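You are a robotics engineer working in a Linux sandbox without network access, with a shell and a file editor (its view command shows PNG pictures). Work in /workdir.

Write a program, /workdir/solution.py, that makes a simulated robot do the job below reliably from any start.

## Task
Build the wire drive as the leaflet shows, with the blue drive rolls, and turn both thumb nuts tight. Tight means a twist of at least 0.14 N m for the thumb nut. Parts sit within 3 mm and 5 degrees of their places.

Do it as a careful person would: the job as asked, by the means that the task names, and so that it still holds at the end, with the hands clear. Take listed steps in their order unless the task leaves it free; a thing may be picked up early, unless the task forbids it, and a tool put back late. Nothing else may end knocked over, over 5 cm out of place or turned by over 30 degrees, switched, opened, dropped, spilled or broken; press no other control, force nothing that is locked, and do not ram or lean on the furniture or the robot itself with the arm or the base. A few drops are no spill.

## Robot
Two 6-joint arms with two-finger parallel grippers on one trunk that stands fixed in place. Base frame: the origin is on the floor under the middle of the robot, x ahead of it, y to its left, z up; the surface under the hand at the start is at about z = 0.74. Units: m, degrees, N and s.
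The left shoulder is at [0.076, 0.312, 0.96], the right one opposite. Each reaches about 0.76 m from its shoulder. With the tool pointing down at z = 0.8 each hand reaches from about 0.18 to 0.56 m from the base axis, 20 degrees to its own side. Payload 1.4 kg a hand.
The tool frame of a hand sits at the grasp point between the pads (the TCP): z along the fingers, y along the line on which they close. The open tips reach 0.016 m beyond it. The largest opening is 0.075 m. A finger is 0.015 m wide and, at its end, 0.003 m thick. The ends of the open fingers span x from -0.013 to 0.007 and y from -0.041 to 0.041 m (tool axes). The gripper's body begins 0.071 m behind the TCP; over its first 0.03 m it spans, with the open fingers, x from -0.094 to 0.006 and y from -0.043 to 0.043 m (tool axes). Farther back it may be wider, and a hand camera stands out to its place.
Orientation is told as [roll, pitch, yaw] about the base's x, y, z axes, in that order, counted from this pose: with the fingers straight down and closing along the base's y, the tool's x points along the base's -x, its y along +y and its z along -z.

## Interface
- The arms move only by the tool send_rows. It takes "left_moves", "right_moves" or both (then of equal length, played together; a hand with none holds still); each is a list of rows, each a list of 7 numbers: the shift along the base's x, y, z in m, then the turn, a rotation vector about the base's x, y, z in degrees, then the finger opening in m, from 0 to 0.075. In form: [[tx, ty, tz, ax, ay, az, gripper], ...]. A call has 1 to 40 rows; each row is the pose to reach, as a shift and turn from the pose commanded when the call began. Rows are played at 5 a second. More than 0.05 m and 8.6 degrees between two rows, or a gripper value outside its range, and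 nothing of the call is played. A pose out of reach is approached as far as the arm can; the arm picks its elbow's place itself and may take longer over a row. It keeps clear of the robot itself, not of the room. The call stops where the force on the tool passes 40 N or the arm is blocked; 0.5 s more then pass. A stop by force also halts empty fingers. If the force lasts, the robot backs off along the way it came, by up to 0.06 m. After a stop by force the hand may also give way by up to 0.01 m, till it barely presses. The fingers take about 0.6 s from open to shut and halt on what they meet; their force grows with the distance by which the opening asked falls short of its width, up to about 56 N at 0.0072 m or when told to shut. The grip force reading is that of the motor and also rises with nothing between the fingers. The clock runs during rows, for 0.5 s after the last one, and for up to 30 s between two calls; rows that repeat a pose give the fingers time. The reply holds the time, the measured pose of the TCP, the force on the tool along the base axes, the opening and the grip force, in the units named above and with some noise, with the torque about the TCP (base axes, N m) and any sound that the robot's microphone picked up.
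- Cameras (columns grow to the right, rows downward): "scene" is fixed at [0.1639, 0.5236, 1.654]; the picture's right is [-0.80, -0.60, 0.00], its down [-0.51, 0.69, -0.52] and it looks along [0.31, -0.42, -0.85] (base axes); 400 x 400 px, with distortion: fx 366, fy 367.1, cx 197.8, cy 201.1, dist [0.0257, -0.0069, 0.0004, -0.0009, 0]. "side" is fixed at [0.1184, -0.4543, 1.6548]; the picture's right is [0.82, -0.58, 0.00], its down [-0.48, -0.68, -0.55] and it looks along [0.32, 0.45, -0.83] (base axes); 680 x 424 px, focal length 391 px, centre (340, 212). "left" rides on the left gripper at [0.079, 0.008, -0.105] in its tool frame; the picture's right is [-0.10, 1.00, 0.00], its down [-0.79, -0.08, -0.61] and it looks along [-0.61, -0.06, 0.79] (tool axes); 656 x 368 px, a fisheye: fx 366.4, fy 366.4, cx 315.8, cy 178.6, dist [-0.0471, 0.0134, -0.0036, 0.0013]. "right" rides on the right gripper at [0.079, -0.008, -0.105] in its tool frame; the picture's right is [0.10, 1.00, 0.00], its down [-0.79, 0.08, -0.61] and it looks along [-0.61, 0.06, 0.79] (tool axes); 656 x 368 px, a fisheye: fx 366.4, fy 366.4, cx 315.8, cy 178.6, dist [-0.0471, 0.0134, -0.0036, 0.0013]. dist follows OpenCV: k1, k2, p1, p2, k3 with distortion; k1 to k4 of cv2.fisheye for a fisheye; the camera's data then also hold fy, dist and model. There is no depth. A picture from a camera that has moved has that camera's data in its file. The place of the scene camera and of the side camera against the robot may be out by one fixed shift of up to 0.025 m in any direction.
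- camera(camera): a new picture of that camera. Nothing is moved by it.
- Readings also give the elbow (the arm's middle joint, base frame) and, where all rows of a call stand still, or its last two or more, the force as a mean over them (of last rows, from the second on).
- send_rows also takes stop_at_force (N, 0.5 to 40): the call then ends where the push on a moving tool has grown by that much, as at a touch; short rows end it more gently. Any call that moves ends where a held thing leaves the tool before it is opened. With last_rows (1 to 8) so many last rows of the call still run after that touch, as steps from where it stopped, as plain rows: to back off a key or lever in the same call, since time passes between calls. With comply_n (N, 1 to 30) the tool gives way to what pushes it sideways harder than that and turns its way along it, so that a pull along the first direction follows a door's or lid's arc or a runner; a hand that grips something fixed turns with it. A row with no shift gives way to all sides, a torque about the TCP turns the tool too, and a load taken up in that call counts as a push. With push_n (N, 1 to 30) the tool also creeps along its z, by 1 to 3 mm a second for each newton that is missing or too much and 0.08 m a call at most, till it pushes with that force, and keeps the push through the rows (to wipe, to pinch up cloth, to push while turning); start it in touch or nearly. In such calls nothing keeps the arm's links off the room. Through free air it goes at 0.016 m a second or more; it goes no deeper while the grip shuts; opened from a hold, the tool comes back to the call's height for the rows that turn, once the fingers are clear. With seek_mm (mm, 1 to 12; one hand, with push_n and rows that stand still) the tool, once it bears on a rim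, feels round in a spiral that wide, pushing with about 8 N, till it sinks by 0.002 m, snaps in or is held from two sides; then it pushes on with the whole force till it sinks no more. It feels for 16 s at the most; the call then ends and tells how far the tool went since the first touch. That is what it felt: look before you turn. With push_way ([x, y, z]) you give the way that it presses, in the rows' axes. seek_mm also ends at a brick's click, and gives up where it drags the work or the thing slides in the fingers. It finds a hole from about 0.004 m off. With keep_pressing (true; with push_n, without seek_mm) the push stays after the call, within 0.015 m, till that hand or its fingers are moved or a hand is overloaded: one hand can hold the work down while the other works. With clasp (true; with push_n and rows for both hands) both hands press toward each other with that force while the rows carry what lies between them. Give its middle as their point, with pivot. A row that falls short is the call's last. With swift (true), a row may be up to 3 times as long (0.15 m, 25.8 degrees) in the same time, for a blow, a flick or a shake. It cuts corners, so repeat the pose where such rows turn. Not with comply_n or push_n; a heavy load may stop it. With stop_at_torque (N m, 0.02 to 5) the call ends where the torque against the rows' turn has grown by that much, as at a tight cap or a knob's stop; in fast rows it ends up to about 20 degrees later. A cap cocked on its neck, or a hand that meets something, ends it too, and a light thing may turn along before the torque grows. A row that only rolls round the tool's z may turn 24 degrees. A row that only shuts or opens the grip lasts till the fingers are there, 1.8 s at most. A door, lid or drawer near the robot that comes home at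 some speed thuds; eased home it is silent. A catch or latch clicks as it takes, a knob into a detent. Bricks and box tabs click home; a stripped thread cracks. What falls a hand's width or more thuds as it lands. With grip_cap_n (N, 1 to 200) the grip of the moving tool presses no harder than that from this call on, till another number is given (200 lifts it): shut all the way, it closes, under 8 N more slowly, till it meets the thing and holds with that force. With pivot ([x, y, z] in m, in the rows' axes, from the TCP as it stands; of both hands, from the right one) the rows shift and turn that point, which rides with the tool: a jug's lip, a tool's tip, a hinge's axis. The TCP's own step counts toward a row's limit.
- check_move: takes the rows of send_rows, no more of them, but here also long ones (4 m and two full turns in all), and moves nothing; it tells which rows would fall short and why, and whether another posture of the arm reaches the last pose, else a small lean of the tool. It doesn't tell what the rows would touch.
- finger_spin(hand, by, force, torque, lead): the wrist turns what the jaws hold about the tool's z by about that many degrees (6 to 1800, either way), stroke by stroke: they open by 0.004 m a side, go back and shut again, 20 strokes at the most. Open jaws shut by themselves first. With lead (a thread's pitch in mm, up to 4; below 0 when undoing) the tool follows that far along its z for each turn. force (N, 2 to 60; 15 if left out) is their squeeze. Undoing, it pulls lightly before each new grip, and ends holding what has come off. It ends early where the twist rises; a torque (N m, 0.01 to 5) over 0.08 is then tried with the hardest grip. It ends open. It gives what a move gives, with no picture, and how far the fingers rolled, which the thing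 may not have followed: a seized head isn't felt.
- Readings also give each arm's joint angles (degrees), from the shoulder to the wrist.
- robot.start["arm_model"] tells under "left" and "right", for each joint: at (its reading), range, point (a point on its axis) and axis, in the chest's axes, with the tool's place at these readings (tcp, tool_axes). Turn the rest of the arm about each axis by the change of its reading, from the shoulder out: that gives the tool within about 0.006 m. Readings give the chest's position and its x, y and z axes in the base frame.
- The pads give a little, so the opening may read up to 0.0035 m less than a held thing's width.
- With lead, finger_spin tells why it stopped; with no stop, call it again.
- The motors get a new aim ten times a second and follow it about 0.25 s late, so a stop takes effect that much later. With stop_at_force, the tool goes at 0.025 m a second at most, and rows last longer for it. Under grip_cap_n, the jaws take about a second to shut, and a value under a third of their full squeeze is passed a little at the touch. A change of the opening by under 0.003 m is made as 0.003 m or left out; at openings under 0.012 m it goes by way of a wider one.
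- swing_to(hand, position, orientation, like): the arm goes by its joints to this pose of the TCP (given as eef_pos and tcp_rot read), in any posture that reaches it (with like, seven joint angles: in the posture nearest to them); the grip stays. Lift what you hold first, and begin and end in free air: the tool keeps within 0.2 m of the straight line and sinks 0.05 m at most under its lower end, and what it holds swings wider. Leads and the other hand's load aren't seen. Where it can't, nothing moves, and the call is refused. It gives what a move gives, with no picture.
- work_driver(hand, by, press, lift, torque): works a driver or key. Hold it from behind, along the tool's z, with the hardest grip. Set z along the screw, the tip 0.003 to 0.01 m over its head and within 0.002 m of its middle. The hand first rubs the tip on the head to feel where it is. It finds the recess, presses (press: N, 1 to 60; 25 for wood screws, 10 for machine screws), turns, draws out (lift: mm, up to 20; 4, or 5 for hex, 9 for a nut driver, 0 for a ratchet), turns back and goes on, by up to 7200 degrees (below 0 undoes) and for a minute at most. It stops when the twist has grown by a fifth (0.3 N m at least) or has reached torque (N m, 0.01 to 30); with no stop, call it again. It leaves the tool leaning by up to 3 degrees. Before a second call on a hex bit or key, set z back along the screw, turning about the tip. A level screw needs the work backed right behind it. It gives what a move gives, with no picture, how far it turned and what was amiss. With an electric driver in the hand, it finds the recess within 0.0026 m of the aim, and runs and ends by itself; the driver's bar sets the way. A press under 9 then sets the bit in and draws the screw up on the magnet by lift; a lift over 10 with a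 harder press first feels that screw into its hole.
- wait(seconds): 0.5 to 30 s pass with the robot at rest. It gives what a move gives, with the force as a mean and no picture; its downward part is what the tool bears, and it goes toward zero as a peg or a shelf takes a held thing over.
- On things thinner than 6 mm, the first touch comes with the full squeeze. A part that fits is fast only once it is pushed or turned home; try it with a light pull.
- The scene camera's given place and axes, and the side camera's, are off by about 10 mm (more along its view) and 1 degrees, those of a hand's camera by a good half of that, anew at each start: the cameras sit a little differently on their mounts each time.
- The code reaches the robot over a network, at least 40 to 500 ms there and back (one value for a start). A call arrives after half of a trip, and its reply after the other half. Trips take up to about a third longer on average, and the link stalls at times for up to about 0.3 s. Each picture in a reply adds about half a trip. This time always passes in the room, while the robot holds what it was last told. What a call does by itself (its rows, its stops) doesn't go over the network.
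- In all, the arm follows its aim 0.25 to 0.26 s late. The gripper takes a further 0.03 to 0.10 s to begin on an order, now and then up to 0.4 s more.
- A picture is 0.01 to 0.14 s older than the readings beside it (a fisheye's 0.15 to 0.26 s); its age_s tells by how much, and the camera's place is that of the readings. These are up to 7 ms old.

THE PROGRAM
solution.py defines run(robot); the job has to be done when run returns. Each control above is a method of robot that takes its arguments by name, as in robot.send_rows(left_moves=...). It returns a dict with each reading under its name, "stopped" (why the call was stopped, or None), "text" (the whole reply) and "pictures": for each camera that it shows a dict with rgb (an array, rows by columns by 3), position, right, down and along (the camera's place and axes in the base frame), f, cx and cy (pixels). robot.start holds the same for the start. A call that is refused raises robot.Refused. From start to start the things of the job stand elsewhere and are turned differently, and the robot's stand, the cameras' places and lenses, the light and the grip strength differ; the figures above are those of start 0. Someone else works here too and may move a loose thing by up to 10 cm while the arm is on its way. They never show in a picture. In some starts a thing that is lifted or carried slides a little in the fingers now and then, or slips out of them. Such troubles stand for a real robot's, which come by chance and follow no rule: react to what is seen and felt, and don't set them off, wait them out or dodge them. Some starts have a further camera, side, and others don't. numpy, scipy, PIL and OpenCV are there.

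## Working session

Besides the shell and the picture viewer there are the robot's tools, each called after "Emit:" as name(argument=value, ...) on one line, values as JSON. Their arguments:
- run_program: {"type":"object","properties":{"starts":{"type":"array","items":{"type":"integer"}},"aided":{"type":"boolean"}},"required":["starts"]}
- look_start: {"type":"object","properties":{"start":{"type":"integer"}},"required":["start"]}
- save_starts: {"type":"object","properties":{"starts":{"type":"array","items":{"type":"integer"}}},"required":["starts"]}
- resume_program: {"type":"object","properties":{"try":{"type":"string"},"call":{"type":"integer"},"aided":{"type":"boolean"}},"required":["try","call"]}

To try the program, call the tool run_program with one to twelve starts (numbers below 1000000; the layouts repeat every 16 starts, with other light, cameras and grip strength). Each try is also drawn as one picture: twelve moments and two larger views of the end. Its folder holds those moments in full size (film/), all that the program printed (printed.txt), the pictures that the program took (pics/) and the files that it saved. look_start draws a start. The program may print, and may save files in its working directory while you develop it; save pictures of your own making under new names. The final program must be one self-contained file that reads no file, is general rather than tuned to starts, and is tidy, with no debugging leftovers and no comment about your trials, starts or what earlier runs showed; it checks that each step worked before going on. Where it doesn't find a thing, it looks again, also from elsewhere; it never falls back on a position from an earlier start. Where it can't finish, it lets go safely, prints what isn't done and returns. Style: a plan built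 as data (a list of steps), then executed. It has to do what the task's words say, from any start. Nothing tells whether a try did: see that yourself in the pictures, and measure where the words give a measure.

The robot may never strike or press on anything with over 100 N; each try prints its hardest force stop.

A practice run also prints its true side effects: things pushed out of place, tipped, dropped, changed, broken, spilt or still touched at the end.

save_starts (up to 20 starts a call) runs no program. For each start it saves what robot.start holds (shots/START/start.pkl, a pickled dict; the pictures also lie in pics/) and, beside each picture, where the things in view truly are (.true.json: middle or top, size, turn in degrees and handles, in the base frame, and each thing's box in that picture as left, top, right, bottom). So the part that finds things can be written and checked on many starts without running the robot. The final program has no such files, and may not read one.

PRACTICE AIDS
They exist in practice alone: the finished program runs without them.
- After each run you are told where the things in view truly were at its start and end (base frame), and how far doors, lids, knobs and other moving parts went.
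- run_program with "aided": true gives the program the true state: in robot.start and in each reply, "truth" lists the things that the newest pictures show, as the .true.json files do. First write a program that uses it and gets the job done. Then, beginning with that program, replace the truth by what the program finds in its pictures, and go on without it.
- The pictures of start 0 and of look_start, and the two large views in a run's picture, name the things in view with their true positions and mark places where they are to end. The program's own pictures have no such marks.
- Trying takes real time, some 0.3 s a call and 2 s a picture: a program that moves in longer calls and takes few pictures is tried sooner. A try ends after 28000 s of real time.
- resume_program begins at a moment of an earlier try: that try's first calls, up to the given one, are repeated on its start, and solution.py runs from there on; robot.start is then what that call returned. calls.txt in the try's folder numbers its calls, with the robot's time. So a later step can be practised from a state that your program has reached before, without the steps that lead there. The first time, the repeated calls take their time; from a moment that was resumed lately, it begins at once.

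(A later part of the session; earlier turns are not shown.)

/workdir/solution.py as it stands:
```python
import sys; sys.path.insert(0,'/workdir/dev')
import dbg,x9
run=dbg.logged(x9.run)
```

```bash
cd /workdir; ls; wc -l src/*; cat dev/build.py; cat v/f1.txt
```

```text
bak
dev
pics
runs
shots
solution.py
src
start0
tools_list.py
v
    89 src/a_math.py
   126 src/b_shape.py
    46 src/c_hand.py
   124 src/c_parts.py
    90 src/d_kinds.py
   206 src/d_view.py
    63 src/e_chain.py
   205 src/f_arm.py
   198 src/g_find.py
   100 src/h_bench.py
   174 src/i_grips.py
   210 src/j_scout.py
    31 src/k_plan.py
   434 src/l_job.py
  2096 total
"""python3 dev/build.py [dev|final|resume ...] writes solution.py"""
import glob,sys,re,ast
mode=sys.argv[1]
if mode=='dev':
    src="import sys; sys.path.insert(0,'/workdir/dev')\nimport dbg\nrun=dbg.logged(dbg.L.run)\n"
elif mode=='resume':
    src="import sys; sys.path.insert(0,'/workdir/dev')\nimport dbg\nrun=dbg.logged(lambda r: dbg.resume('/workdir/runs/%s/ck_%s.pkl',r,%s))\n"%tuple(sys.argv[2:5])
elif mode=='x':
    src="import sys; sys.path.insert(0,'/workdir/dev')\nimport dbg,%s\nrun=dbg.logged(%s.run)\n"%(sys.argv[2],sys.argv[2])
else:
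    src=''.join(open(f).read() for f in sorted(glob.glob('/workdir/src/*.py')))
    src=''.join(l for l in src.splitlines(True) if not re.match(r'\s*LOG\(',l))
    assert 'LOG' not in src
    ast.parse(src)
open(sys.argv[2] if mode=='to' else '/workdir/solution.py','w').write(src)
middle guide (0, 1, 0) 3.2s NONE(13 414,157) 10.9[t78 f26 l18] NONE(4 477,44) NONE(4 470,55) NONE(13 433,118) NONE(15 469,155) 8.1[t-54 f16 l12] NONE(6 491,271) 7.0[t-50 f14 l9] NONE(14 554,161)
middle guide (1, 0, 0) 4.4s NONE(0 482,159) NONE(3 443,147) NONE(10 526,168) NONE(13 409,106) NONE(1 515,166) 7.4[t70 f21 l12] 7.4[t-38 f16 l0] NONE(8 484,-274) NONE(11 578,122) NONE(8 511,-277)
tensioner (1, -0.08, 0) 6.4s NONE(9 554,-56) NONE(4 619,-177) 11.2[t58 f14 l3] NONE(3 621,-58) NONE(5 543,-65) 10.3[t-54 f11 l15] NONE(7 588,-64) NONE(1 641,-101) NONE(12 502,-68) NONE(11 605,-47)
```

```bash
cd /workdir; cat src/a_math.py src/b_shape.py src/c_hand.py src/c_parts.py src/d_kinds.py
```

```text
import functools
import itertools
import math

import cv2
import numpy as np
from scipy.spatial import ConvexHull


# ---------------------------------------------------------------- poses (4 x 4, millimetres)

DOWN = np.diag([-1.0, 1.0, -1.0, 1.0])
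inv = np.linalg.inv
norm = np.linalg.norm


def unit(v):
    return np.asarray(v, float) / norm(v)


def wrap(degrees, period=360.0):
    return (degrees + period / 2) % period - period / 2


def rot(vector):
    return cv2.Rodrigues(np.asarray(vector, float).reshape(3, 1))[0]


def rotvec(matrix):
    r = matrix[:3, :3]
    v = np.array([r[2, 1] - r[1, 2], r[0, 2] - r[2, 0], r[1, 0] - r[0, 1]]) / 2
    sine, cosine = norm(v), (np.trace(r) - 1) / 2
    if sine < 1e-9:
        return v if cosine > 0 else cv2.Rodrigues(np.ascontiguousarray(r))[0].ravel()
    return v * math.atan2(sine, cosine) / sine


def pose(place=(0, 0, 0), axes=None):
    t = np.eye(4)
    t[:3, 3] = place
    if axes is not None:
        t[:3, :3] = axes[:3, :3]
    return t


def shift(x=0.0, y=0.0, z=0.0):
    return pose((x, y, z))


def turn(axis, degrees):
    return pose(axes=rot(np.eye(3)["xyz".index(axis)] * math.radians(degrees)))


def twist(v):
    """The pose for a shift v[:3] and a rotation vector v[3:]."""
    return pose(v[:3], rot(v[3:]))


def untwist(t):
    return np.r_[t[:3, 3], rotvec(t)]


def apply(t, points):
    return np.asarray(points, float) @ t[:3, :3].T + t[:3, 3]


def heading(t):
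    return math.degrees(math.atan2(t[1, 0] - t[0, 1], t[0, 0] + t[1, 1]))


def lean(t):
    return math.degrees(math.acos(min(1.0, max(-1.0, t[2, 2]))))


def angle(t):
    return math.degrees(norm(rotvec(t)))


def upright(t):
    return pose(t[:3, 3], turn("z", heading(t)))


def between(a, b, share):
    return pose(a[:3, 3] + share * (b[:3, 3] - a[:3, 3]),
                rot(share * rotvec(b @ inv(a))) @ a[:3, :3])


def cross(a, b):
    return a[..., [1, 2, 0]] * b[..., [2, 0, 1]] - a[..., [2, 0, 1]] * b[..., [1, 2, 0]]


# ---------------------------------------------------------------- shapes made of simple solids

ALONG = {"z": np.eye(4), "x": turn("y", 90), "y": turn("x", -90)}


class Shape:
    """Cylinders and convex blocks, with the edges that a camera can see on them."""

    def __init__(self, step=1.5):
        self.step = step
        self.curves, self.barrels, self.cylinders, self.blocks, self.skin = [], [], [], [], []
        self.points = self.tangents = self.planes = None

    def line(self, a, b):
        a, b = np.asarray(a, float), np.asarray(b, float)
        n = max(2, round(norm(b - a) / self.step + 0.013))
        share = (np.arange(n)[:, None] + 0.5) / n
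        self.curves.append((a + share * (b - a), np.tile(unit(b - a), (n, 1))))

    def loop(self, corners):
        for a, b in zip(corners, np.roll(corners, 1, axis=0)):
            self.line(a, b)

    def ring(self, centre, radius, axis="z"):
        n = max(12, round(2 * math.pi * radius / self.step))
        a = np.arange(n) * 2 * math.pi / n
        frame = pose(centre, ALONG[axis])
        self.curves.append((apply(frame, np.c_[radius * np.cos(a), radius * np.sin(a), 0 * a]),
                            np.c_[-np.sin(a), np.cos(a), 0 * a] @ frame[:3, :3].T))

    def cylinder(self, foot, radius, length, axis="z", rims=(0, 1), sides=True):
        frame = pose(foot, ALONG[axis])
        self.cylinders.append((frame, radius, length))
        for end in rims:
            self.ring(apply(frame, (0, 0, end * length)), radius, axis)
        if sides:
            self.barrels.append((frame, radius, length))
        a, h = np.meshgrid(np.linspace(0, 2 * math.pi, max(8, int(radius * 2.5)), endpoint=False),
                           np.linspace(0, length, max(2, int(length / 3) + 1)))
        rim = np.c_[radius * np.cos(a).ravel(), radius * np.sin(a).ravel(), h.ravel()]
        self.skin += [apply(frame, rim * (k, k, 1)) for k in (1, 0.5)]

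    def block(self, corners):
        corners = np.asarray(corners, float)
        planes = np.unique(ConvexHull(corners).equations.round(5), axis=0)
        self.blocks.append((planes, corners))

    def prism(self, outline, low, high, rims=(0, 1), sides=True):
        levels = [np.c_[outline, np.full(len(outline), float(z))] for z in (low, high)]
        self.block(np.vstack(levels))
        for end in rims:
            self.loop(levels[end])
        for a, b in zip(*levels) if sides else ():
            self.line(a, b)
        for level in levels:
            for a, b in zip(level, np.roll(level, 1, axis=0)):
                self.skin.append(np.linspace(a, b, max(2, int(norm(b - a) / 3))))

    def box(self, xs, ys, zs, **options):
        self.prism(rectangle(xs, ys), *zs, **options)

    def done(self):
        self.points, self.tangents = (np.vstack(c) for c in zip(*self.curves))
        self.skin = np.vstack(self.skin) if self.skin else self.points
        everything = np.vstack([self.points, self.skin] + [c for _, c in self.blocks])
        self.centre = (everything.min(0) + everything.max(0)) / 2
        self.radius = norm(everything - self.centre, axis=1).max()
        return self

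    def edges(self, eye):
        """Points and tangents of the fixed edges and of the barrels' outlines as seen from eye."""
        points, tangents = [self.points], [self.tangents]
        for frame, radius, length in self.barrels:
            e = (eye - frame[:3, 3]) @ frame[:3, :3]
            spread = math.acos(min(1.0, radius / max(math.hypot(e[0], e[1]), 1e-6)))
            n = max(2, round(length / self.step + 0.013))
            for a in math.atan2(e[1], e[0]) + np.array([-spread, spread]):
                foot = apply(frame, (radius * math.cos(a), radius * math.sin(a), 0))
                points.append(foot + np.outer((np.arange(n) + 0.5) * length / n, frame[:3, 2]))
                tangents.append(np.tile(frame[:3, 2], (n, 1)))
        return np.vstack(points), np.vstack(tangents)

    def hides(self, eye, points, grow=-0.15):
        """Which of the points lie behind a solid, seen from eye."""
        way = points - eye
        reach = norm(way, axis=1)
        way = way / reach[:, None]
        along = way @ (self.centre - eye)
        near = (norm(self.centre - eye) ** 2 - along ** 2 < (self.radius + 3) ** 2) & (along - self.radius < reach)
        hidden = np.zeros(len(points), bool)
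        if not near.any():
            return hidden
        way, reach = way[near], reach[near] - 0.3
        hit = np.zeros(len(way), bool)
        for frame, radius, length in self.cylinders:
            e, d = (eye - frame[:3, 3]) @ frame[:3, :3], way @ frame[:3, :3] + 1e-9
            a, b = d[:, 0] ** 2 + d[:, 1] ** 2, d[:, 0] * e[0] + d[:, 1] * e[1]
            square = b * b - a * (e[0] ** 2 + e[1] ** 2 - (radius + grow) ** 2)
            root = np.sqrt(np.maximum(square, 0))
            low, high = (-grow - e[2]) / d[:, 2], (length + grow - e[2]) / d[:, 2]
            enter = np.maximum(np.maximum((-b - root) / a, np.minimum(low, high)), 0)
            hit |= enter < np.minimum(np.minimum((root - b) / a, np.maximum(low, high)), reach)
        for planes, _ in self.blocks:
            slope = way @ planes[:, :3].T + 1e-9
            meets = (grow - planes[:, :3] @ eye - planes[:, 3]) / slope
            enter = np.where(slope < 0, meets, 0).max(1)
            hit |= enter < np.minimum(np.where(slope > 0, meets, 1e9).min(1), reach)
        hidden[near] = hit
        return hidden

    def distance(self, points):
        """About how far each point lies outside the solids (below 0 inside)."""
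        least = np.full(len(points), 1e3)
        for frame, radius, length in self.cylinders:
            p = (points - frame[:3, 3]) @ frame[:3, :3]
            out, over = np.hypot(p[:, 0], p[:, 1]) - radius, np.abs(p[:, 2] - length / 2) - length / 2
            least = np.minimum(least, np.where((out > 0) & (over > 0), np.hypot(out, over), np.maximum(out, over)))
        for planes, _ in self.blocks:
            least = np.minimum(least, (points @ planes[:, :3].T + planes[:, 3]).max(1))
        return least


def rectangle(xs, ys):
    return np.array([(xs[0], ys[0]), (xs[1], ys[0]), (xs[1], ys[1]), (xs[0], ys[1])], float)


# ---------------------------------------------------------------- the hand, in its tool frame

TIP = 18.3
FINGER = {16.0: (-0.8, 2.7), -9.6: (0.7, 7.3), -26.0: (1.7, 14.1), -33.0: (2.1, 17.0),
          -40.0: (2.5, 19.9), -48.0: (3.0, 23.3), -62.0: (3.8, 23.3)}
FINGER_BLOCKS = (((7, 16.0), (-3, 16.0), (7, -9.6), (-28.6, -9.6)),
                 ((7, -9.6), (-28.6, -9.6), (-45, -26.0), (7, -48.0), (-45, -48.0), (7, -62.0), (-45, -62.0)),
                 ((-45, -26.0), (-75, -33.0), (-94, -40.0), (-94, -62.0), (-45, -62.0)))


@functools.lru_cache(maxsize=64)
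def hand_shape(opening):
    """Both fingers at this opening, and the gripper's body."""
    s = Shape(1.0)
    for side in (-1, 1):
        def corner(x, z, outer):
            return x, side * (opening / 2 + FINGER[z][outer]), z

        for block in FINGER_BLOCKS:
            s.block([corner(x, z, outer) for x, z in block for outer in (0, 1)])
        path = [corner(7, z, outer) for z, outer in ((-48.0, 0), (16.0, 0), (16.0, 1), (-9.6, 1), (-48.0, 1), (-62.0, 1))]
        for a, b in list(zip(path, path[1:])) + [(corner(-3, 16.0, 0), end) for end in (corner(7, 16.0, 0), corner(-45, -26.0, 0))]:
            s.line(a, b)
    s.box((-94, 7), (-opening / 2 - 23, opening / 2 + 23), (-72, -62), rims=(), sides=False)
    s.box((-94, 7), (-45, 45), (-101, -66), rims=(), sides=False)
    s.cylinder((-44, 0, -200), 31, 100, rims=(), sides=False)
    return s.done()


@functools.lru_cache(maxsize=64)
def hand_cloud(opening):
    """Points on the hand's surface, close together at the fingertips, for collision checks."""
    points = []
    heights = sorted(FINGER)
    for z in np.r_[TIP, 16:-12:-2.5, -14:-63:-6]:
        far = np.interp(z, (-40, -33, -26, 16), (-94, -75, -45, -3))
        xs = np.linspace(far, 7, max(4, min(9, int((7 - far) / 3.5))))
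        for outer in (0, 1):
            y = opening / 2 + np.interp(z, heights, [FINGER[h][outer] for h in heights])
            points += [(x, side * y, z) for x in xs for side in (-1, 1)]
    points += [(x, y, z) for x in np.linspace(-94, 7, 8) for y in np.linspace(-45, 45, 7) for z in (-64, -101)]
    points += [(79 + x, y, -105 + z) for x in (-16, 16) for y in (-24, 0, 24) for z in (-16, 16)]
    points += [(32 * math.cos(a) - 44, 32 * math.sin(a), z) for a in np.arange(10) * math.pi / 5 for z in range(-120, -221, -25)]
    return np.array(points)


# ---------------------------------------------------------------- the wire drive
# The plate's frame: x along the wire from inlet to outlet, y towards the motor, z up from its top face.
# A part's frame has its origin in its foot, under its bore where it has one, and lies like the plate's when fitted.

TABLE = -50.0
STUD_TOP = 28.1
SMALL_PIN = (0.0, -33.5)
STUDS = ((-31.0, -20.2), (31.0, -20.2))
ARM_PINS = ((-14.0, 46.2), (14.0, 46.2))
SIDE_PINS = ((-69.9, 19.2), (69.9, 19.2))
MIDDLE_POCKET, INLET_POCKET = (0.0, 0.0), (-68.9, 0.0)


def plate_shape():
    s = Shape(2.0)
    s.box((-87.9, 87.9), (-57.9, 61.9), (-11.4, 0))
    s.cylinder((*SMALL_PIN, 0), 3.9, 14.5)
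    for side, stud, arm_pin, side_pin in zip((-1, 1), STUDS, ARM_PINS, SIDE_PINS):
        s.ring((side * 79.9, -49.7, 0), 3.85)
        s.cylinder((*stud, 0), 4.95, 20)
        s.cylinder((*stud, 20), 3.65, 8.1, rims=(1,))
        s.cylinder((*arm_pin, 0), 3.9, 28.9)
        s.cylinder((*side_pin, 0), 2.9, 21)
    for (x, y), (a, b) in ((MIDDLE_POCKET, (12.4, 7.35)), (INLET_POCKET, (10.3, 8.35))):
        s.loop(np.c_[rectangle((x - a, x + a), (y - b, y + b)), np.zeros(4)])
    s.box((60.1, 77.4), (-7.45, 7.45), (0, 21.8))
    s.cylinder((77.4, 0, 14.4), 5.25, 32.1, "x")
    s.cylinder((48, 0, 14.4), 2.1, 12.1, "x")
    s.cylinder((0, 43, -28.8), 16.4, 78.2, "y", rims=(1,))
    s.box((-36.8, 36.8), (-47.6, 43), (-44.7, -11.4), rims=(), sides=False)
    s.box((-69.9, 69.9), (-57.5, 60), (TABLE, -44.7), rims=(1,), sides=False)
    s.box((-98, 98), (-11, 11), (TABLE, -42), rims=(), sides=False)
    return s.done()


def gear_shape(teeth, tip, root, hub, bore, height):
    s = Shape(0.9)
    a = (np.arange(teeth)[:, None] + (-0.39, -0.12, 0.12, 0.39)).ravel() * 2 * math.pi / teeth
    r = np.tile((root, tip, tip, root), teeth)
    s.loop(np.c_[r * np.cos(a), r * np.sin(a), np.full(len(a), 8.3)])
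    s.cylinder((0, 0, 0), root + 0.5, 8.2, rims=(), sides=False)
    s.cylinder((0, 0, 8.3), hub, height - 8.3, rims=(1,))
    s.ring((0, 0, height), bore)
    return s.done()


def roll_shape():
    s = Shape(1.2)
    s.cylinder((0, 0, 0.3), 19.95, 11.3)
    s.ring((0, 0, 11.6), 11.35)
    for z in (4.85, 7.15):
        s.ring((0, 0, z), 19.95)
    return s.done()


def nut_shape():
    s = Shape(0.9)
    s.cylinder((0, 0, 0.3), 13.1, 14.5)
    s.ring((0, 0, 14.8), 4.5)
    return s.done()


def middle_guide_shape():
    s = Shape(1.2)
    s.box((-11.85, 11.85), (-6.87, 6.87), (0.2, 33.8))
    return s.done()


def inlet_guide_shape():
    s = Shape(1.2)
    s.box((-9.78, 9.78), (-7.72, 7.72), (0.1, 33.9))
    s.cylinder((9.78, 0, 20.8), 1.7, 10.9, "x", rims=(1,))
    s.cylinder((-22, 0, 20.8), 4.5, 12.2, "x", rims=(1,), sides=False)
    s.cylinder((-22, 0, 20.8), 7.25, 3, "x", rims=(0,), sides=False)
    return s.done()


def arm_shape(side):
    """A pressure arm whose fork points to that side."""
    s = Shape(1.2)
    flip = np.array([side, 1])
    cheek = np.array([(10.2, 5.4), (6.6, -25.9), (9.4, -34.1), (14.6, -36.7), (22.4, -36.0), (42.2, -3.4), (42.2, 5.4)])
    s.cylinder((0, 0, 0), 10.6, 27.4, rims=(1,))
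    s.ring((0, 0, 27.4), 4.2)
    s.prism(rectangle((15.9, 39.6), (-8.1, 3.7)) * flip, 27.9, 42)
    s.cylinder((side * 16.7, -26, 8.2), 20, 11)
    s.ring((side * 16.7, -26, 27.9), 4.9)
    s.prism(cheek * flip, 22.5, 27.9, rims=(1,), sides=False)
    s.prism(cheek * flip, 0, 4.7, rims=(), sides=False)
    for z in (4.7, 22.5):
        s.line((*cheek[4] * flip, z), (*cheek[5] * flip, z))
    s.prism(rectangle((10.2, 42.2), (-4.5, 5.4)) * flip, 0, 22.5, rims=(), sides=False)
    s.prism(rectangle((42.2, 66), (-4.5, 5.6)) * flip, 0, 7.4)
    for prong in ((42.2, 51.9), (60.2, 66)):
        s.prism(rectangle(prong, (-4.5, 5.6)) * flip, 7.4, 21.3, rims=(1,))
    return s.done()


def tensioner_shape():
    s = Shape(1.2)
    s.cylinder((0, 0, 0.3), 8.1, 23.3)
    s.ring((0, 0, 23.6), 3.35)
    s.cylinder((0, 7, 12), 2.2, 28, "y", rims=())
    s.cylinder((0, 35, 12), 6.3, 5.5, "y")
    s.cylinder((0, 40.5, 12), 11.55, 22.8, "y")
    return s.done()


def leaflet_shape():
    """The sheet leans back from the x axis, on a flat foot."""
    s = Shape(8.0)
    sheet = np.array([(-210, 0, 0), (210, 0, 0), (210, 134, 265), (-210, 134, 265)], float)
    s.loop(sheet)
    s.block(np.vstack([sheet, [(-210, 193, 0), (210, 193, 0)]]))
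    return s.done()


def platform_shape():
    """The board that carries the arms, in the base frame."""
    s = Shape(50.0)
    s.box((-75, 172), (-432, 432), (840, 893))
    return s.done()


MAT, BLUE, GREEN, RED, YELLOW, BRASS, STEEL, BLACK, OTHER, HIDDEN = range(10)


class Kind:
    """A kind of part and how it is taken: about an upright through hold, with the fingertips down to one of the floors.

    widths maps the directions of closing that are allowed (degrees from the part's y) to the width between the pads.
    """

    def __init__(self, name, count, weight, shape, colours, floors, widths, hold=(0, 0), period=360):
        self.name, self.count, self.weight, self.shape, self.colours = name, count, weight, shape, colours
        self.floors, self.widths, self.hold, self.period = floors, widths, hold, period
        self.height = shape.skin[:, 2].max()
        self.round, self.flat = period < 90, len(widths) <= 4
        self.worth = np.zeros(HIDDEN + 1, np.float32)
        self.worth[[MAT, *colours]] = [-1, 1] + [0.6] * (len(colours) - 1)

    def levels(self, place):
        """The heights of the part's lowest and highest point."""
        heights = apply(place, self.shape.skin)[:, 2]
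        return heights.min(), heights.max()

    def tipped(self, vector):
        """The part turned by this rotation vector and resting on the level 0, with its middle over the origin."""
        place = pose(axes=rot(vector))
        return shift(*-apply(place, self.shape.centre)[:2], -self.levels(place)[0]) @ place

    def poses(self, down=None):
        """The ways in which it can face when it rests with that direction down, or stands upright."""
        if down is None:
            return [turn("z", a) @ self.tipped((0, 0, 0)) for a in ((0,) if self.round else range(0, self.period, 15))]
        rest = self.tipped(unit((-down[1], down[0], 0)) * math.acos(-unit(down)[2]))
        return [turn("z", a) @ rest for a in range(0, 360, 15)]


def all_round(width):
    return dict.fromkeys(range(0, 360, 15), width)


def four_ways(thickness, length):
    return {0: thickness, 90: length, 180: thickness, 270: length}


PLATE, LEAFLET, PLATFORM = plate_shape(), leaflet_shape(), platform_shape()
SMALL_GEAR = Kind("small gear", 1, 0.4, gear_shape(12, 13.45, 11.95, 8.96, 4.03, 18), (BRASS, YELLOW, BLACK), (9.8,), all_round(18), period=30)
LARGE_GEAR = Kind("large gear", 2, 0.9, gear_shape(20, 20.9, 19.15, 10.67, 5.07, 20), (STEEL, BLACK), (10.2,), all_round(21.3), period=18)
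BLUE_ROLL = Kind("blue drive roll", 2, 0.75, roll_shape(), (BLUE, STEEL, BLACK), (2.0,), all_round(40), period=0)
YELLOW_ROLL = Kind("yellow drive roll", 2, 0.75, BLUE_ROLL.shape, (YELLOW, BRASS, STEEL, BLACK), (2.0,), all_round(40), period=0)
NUT = Kind("thumb nut", 2, 0.25, nut_shape(), (BLACK, STEEL, BRASS), (3.5,), all_round(26), period=0)
MIDDLE_GUIDE = Kind("middle guide", 1, 0.9, middle_guide_shape(), (BRASS, YELLOW), (20.0, 25.0), four_ways(13.8, 23.7), period=180)
INLET_GUIDE = Kind("inlet guide", 1, 0.3, inlet_guide_shape(), (GREEN, BRASS), (20.0, 25.0), four_ways(15.5, 19.6))
LEFT_ARM = Kind("left pressure arm", 1, 1.75, arm_shape(-1), (STEEL, BLACK), (30.0, 33.5), four_ways(11.8, 23.7), (-27.7, -2.2))
RIGHT_ARM = Kind("right pressure arm", 1, 1.75, arm_shape(1), (STEEL, BLACK), (30.0, 33.5), four_ways(11.8, 23.7), (27.7, -2.2))
TENSIONER = Kind("tensioner", 2, 0.8, tensioner_shape(), (RED, BLACK, STEEL), (11.0, 15.7), all_round(16.2))
KINDS = (SMALL_GEAR, LARGE_GEAR, BLUE_ROLL, YELLOW_ROLL, NUT, MIDDLE_GUIDE, INLET_GUIDE, LEFT_ARM, RIGHT_ARM, TENSIONER)
# The directions, in a part's frame, that can point down when it has fallen over; those that look alike are left out.
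FALLS = {SMALL_GEAR: ((0, 1, 0), (0, 0.92, 0.38), (0, 0.01, 1)), LARGE_GEAR: ((0, 1, 0), (0, 0.78, 0.62), (0, 0.01, 1)),
         BLUE_ROLL: ((0, 1, 0),), YELLOW_ROLL: (), NUT: ((0, 1, 0),), MIDDLE_GUIDE: ((0, 1, 0), (1, 0, 0)), TENSIONER: ((1, -0.08, 0),),
         INLET_GUIDE: ((0, 1, 0), (0, -1, 0), (0, 0.01, 1), (-0.73, 0, -0.68), (0.87, 0, -0.49), (-1, 0, 0)),
         LEFT_ARM: ((-0.08, 1, 0), (0.5, -0.3, 0.8), (0, -0.43, 0.9), (0.96, -0.26, 0), (-0.72, -0.69, 0)),
         RIGHT_ARM: ((0.08, 1, 0), (-0.5, -0.3, 0.8), (0, -0.43, 0.9), (-0.96, -0.26, 0), (0.72, -0.69, 0))}


class Thing:
    """One part. When it is lost, place tells where it was last and searches how often it has been looked for since.

    It is shaken once the fingers have been at it; failures lists the arms and poses that didn't get it.
    """

    def __init__(self, kind, place, score=1.0):
        self.kind, self.place, self.score = kind, place, score
        self.lost, self.searches, self.shaken, self.failures = False, 0, False, []

    @property
    def middle(self):
        return apply(self.place, self.kind.shape.centre)

    @property
    def fallen(self):
        return lean(self.place) > 12

    def doubt(self, shifts, yaw):
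        """The belief that it has slid by about so many millimetres and turned by about so many degrees."""
        tip = 2.5 if self.fallen else 0.3
        return belief((shifts, shifts, min(2, shifts / 1.5)), (tip, tip, yaw), self.place)

    def covers(self, point):
        return self.kind.shape.distance(apply(inv(self.place), [(*point[:2], self.middle[2])]))[0] < 6
```

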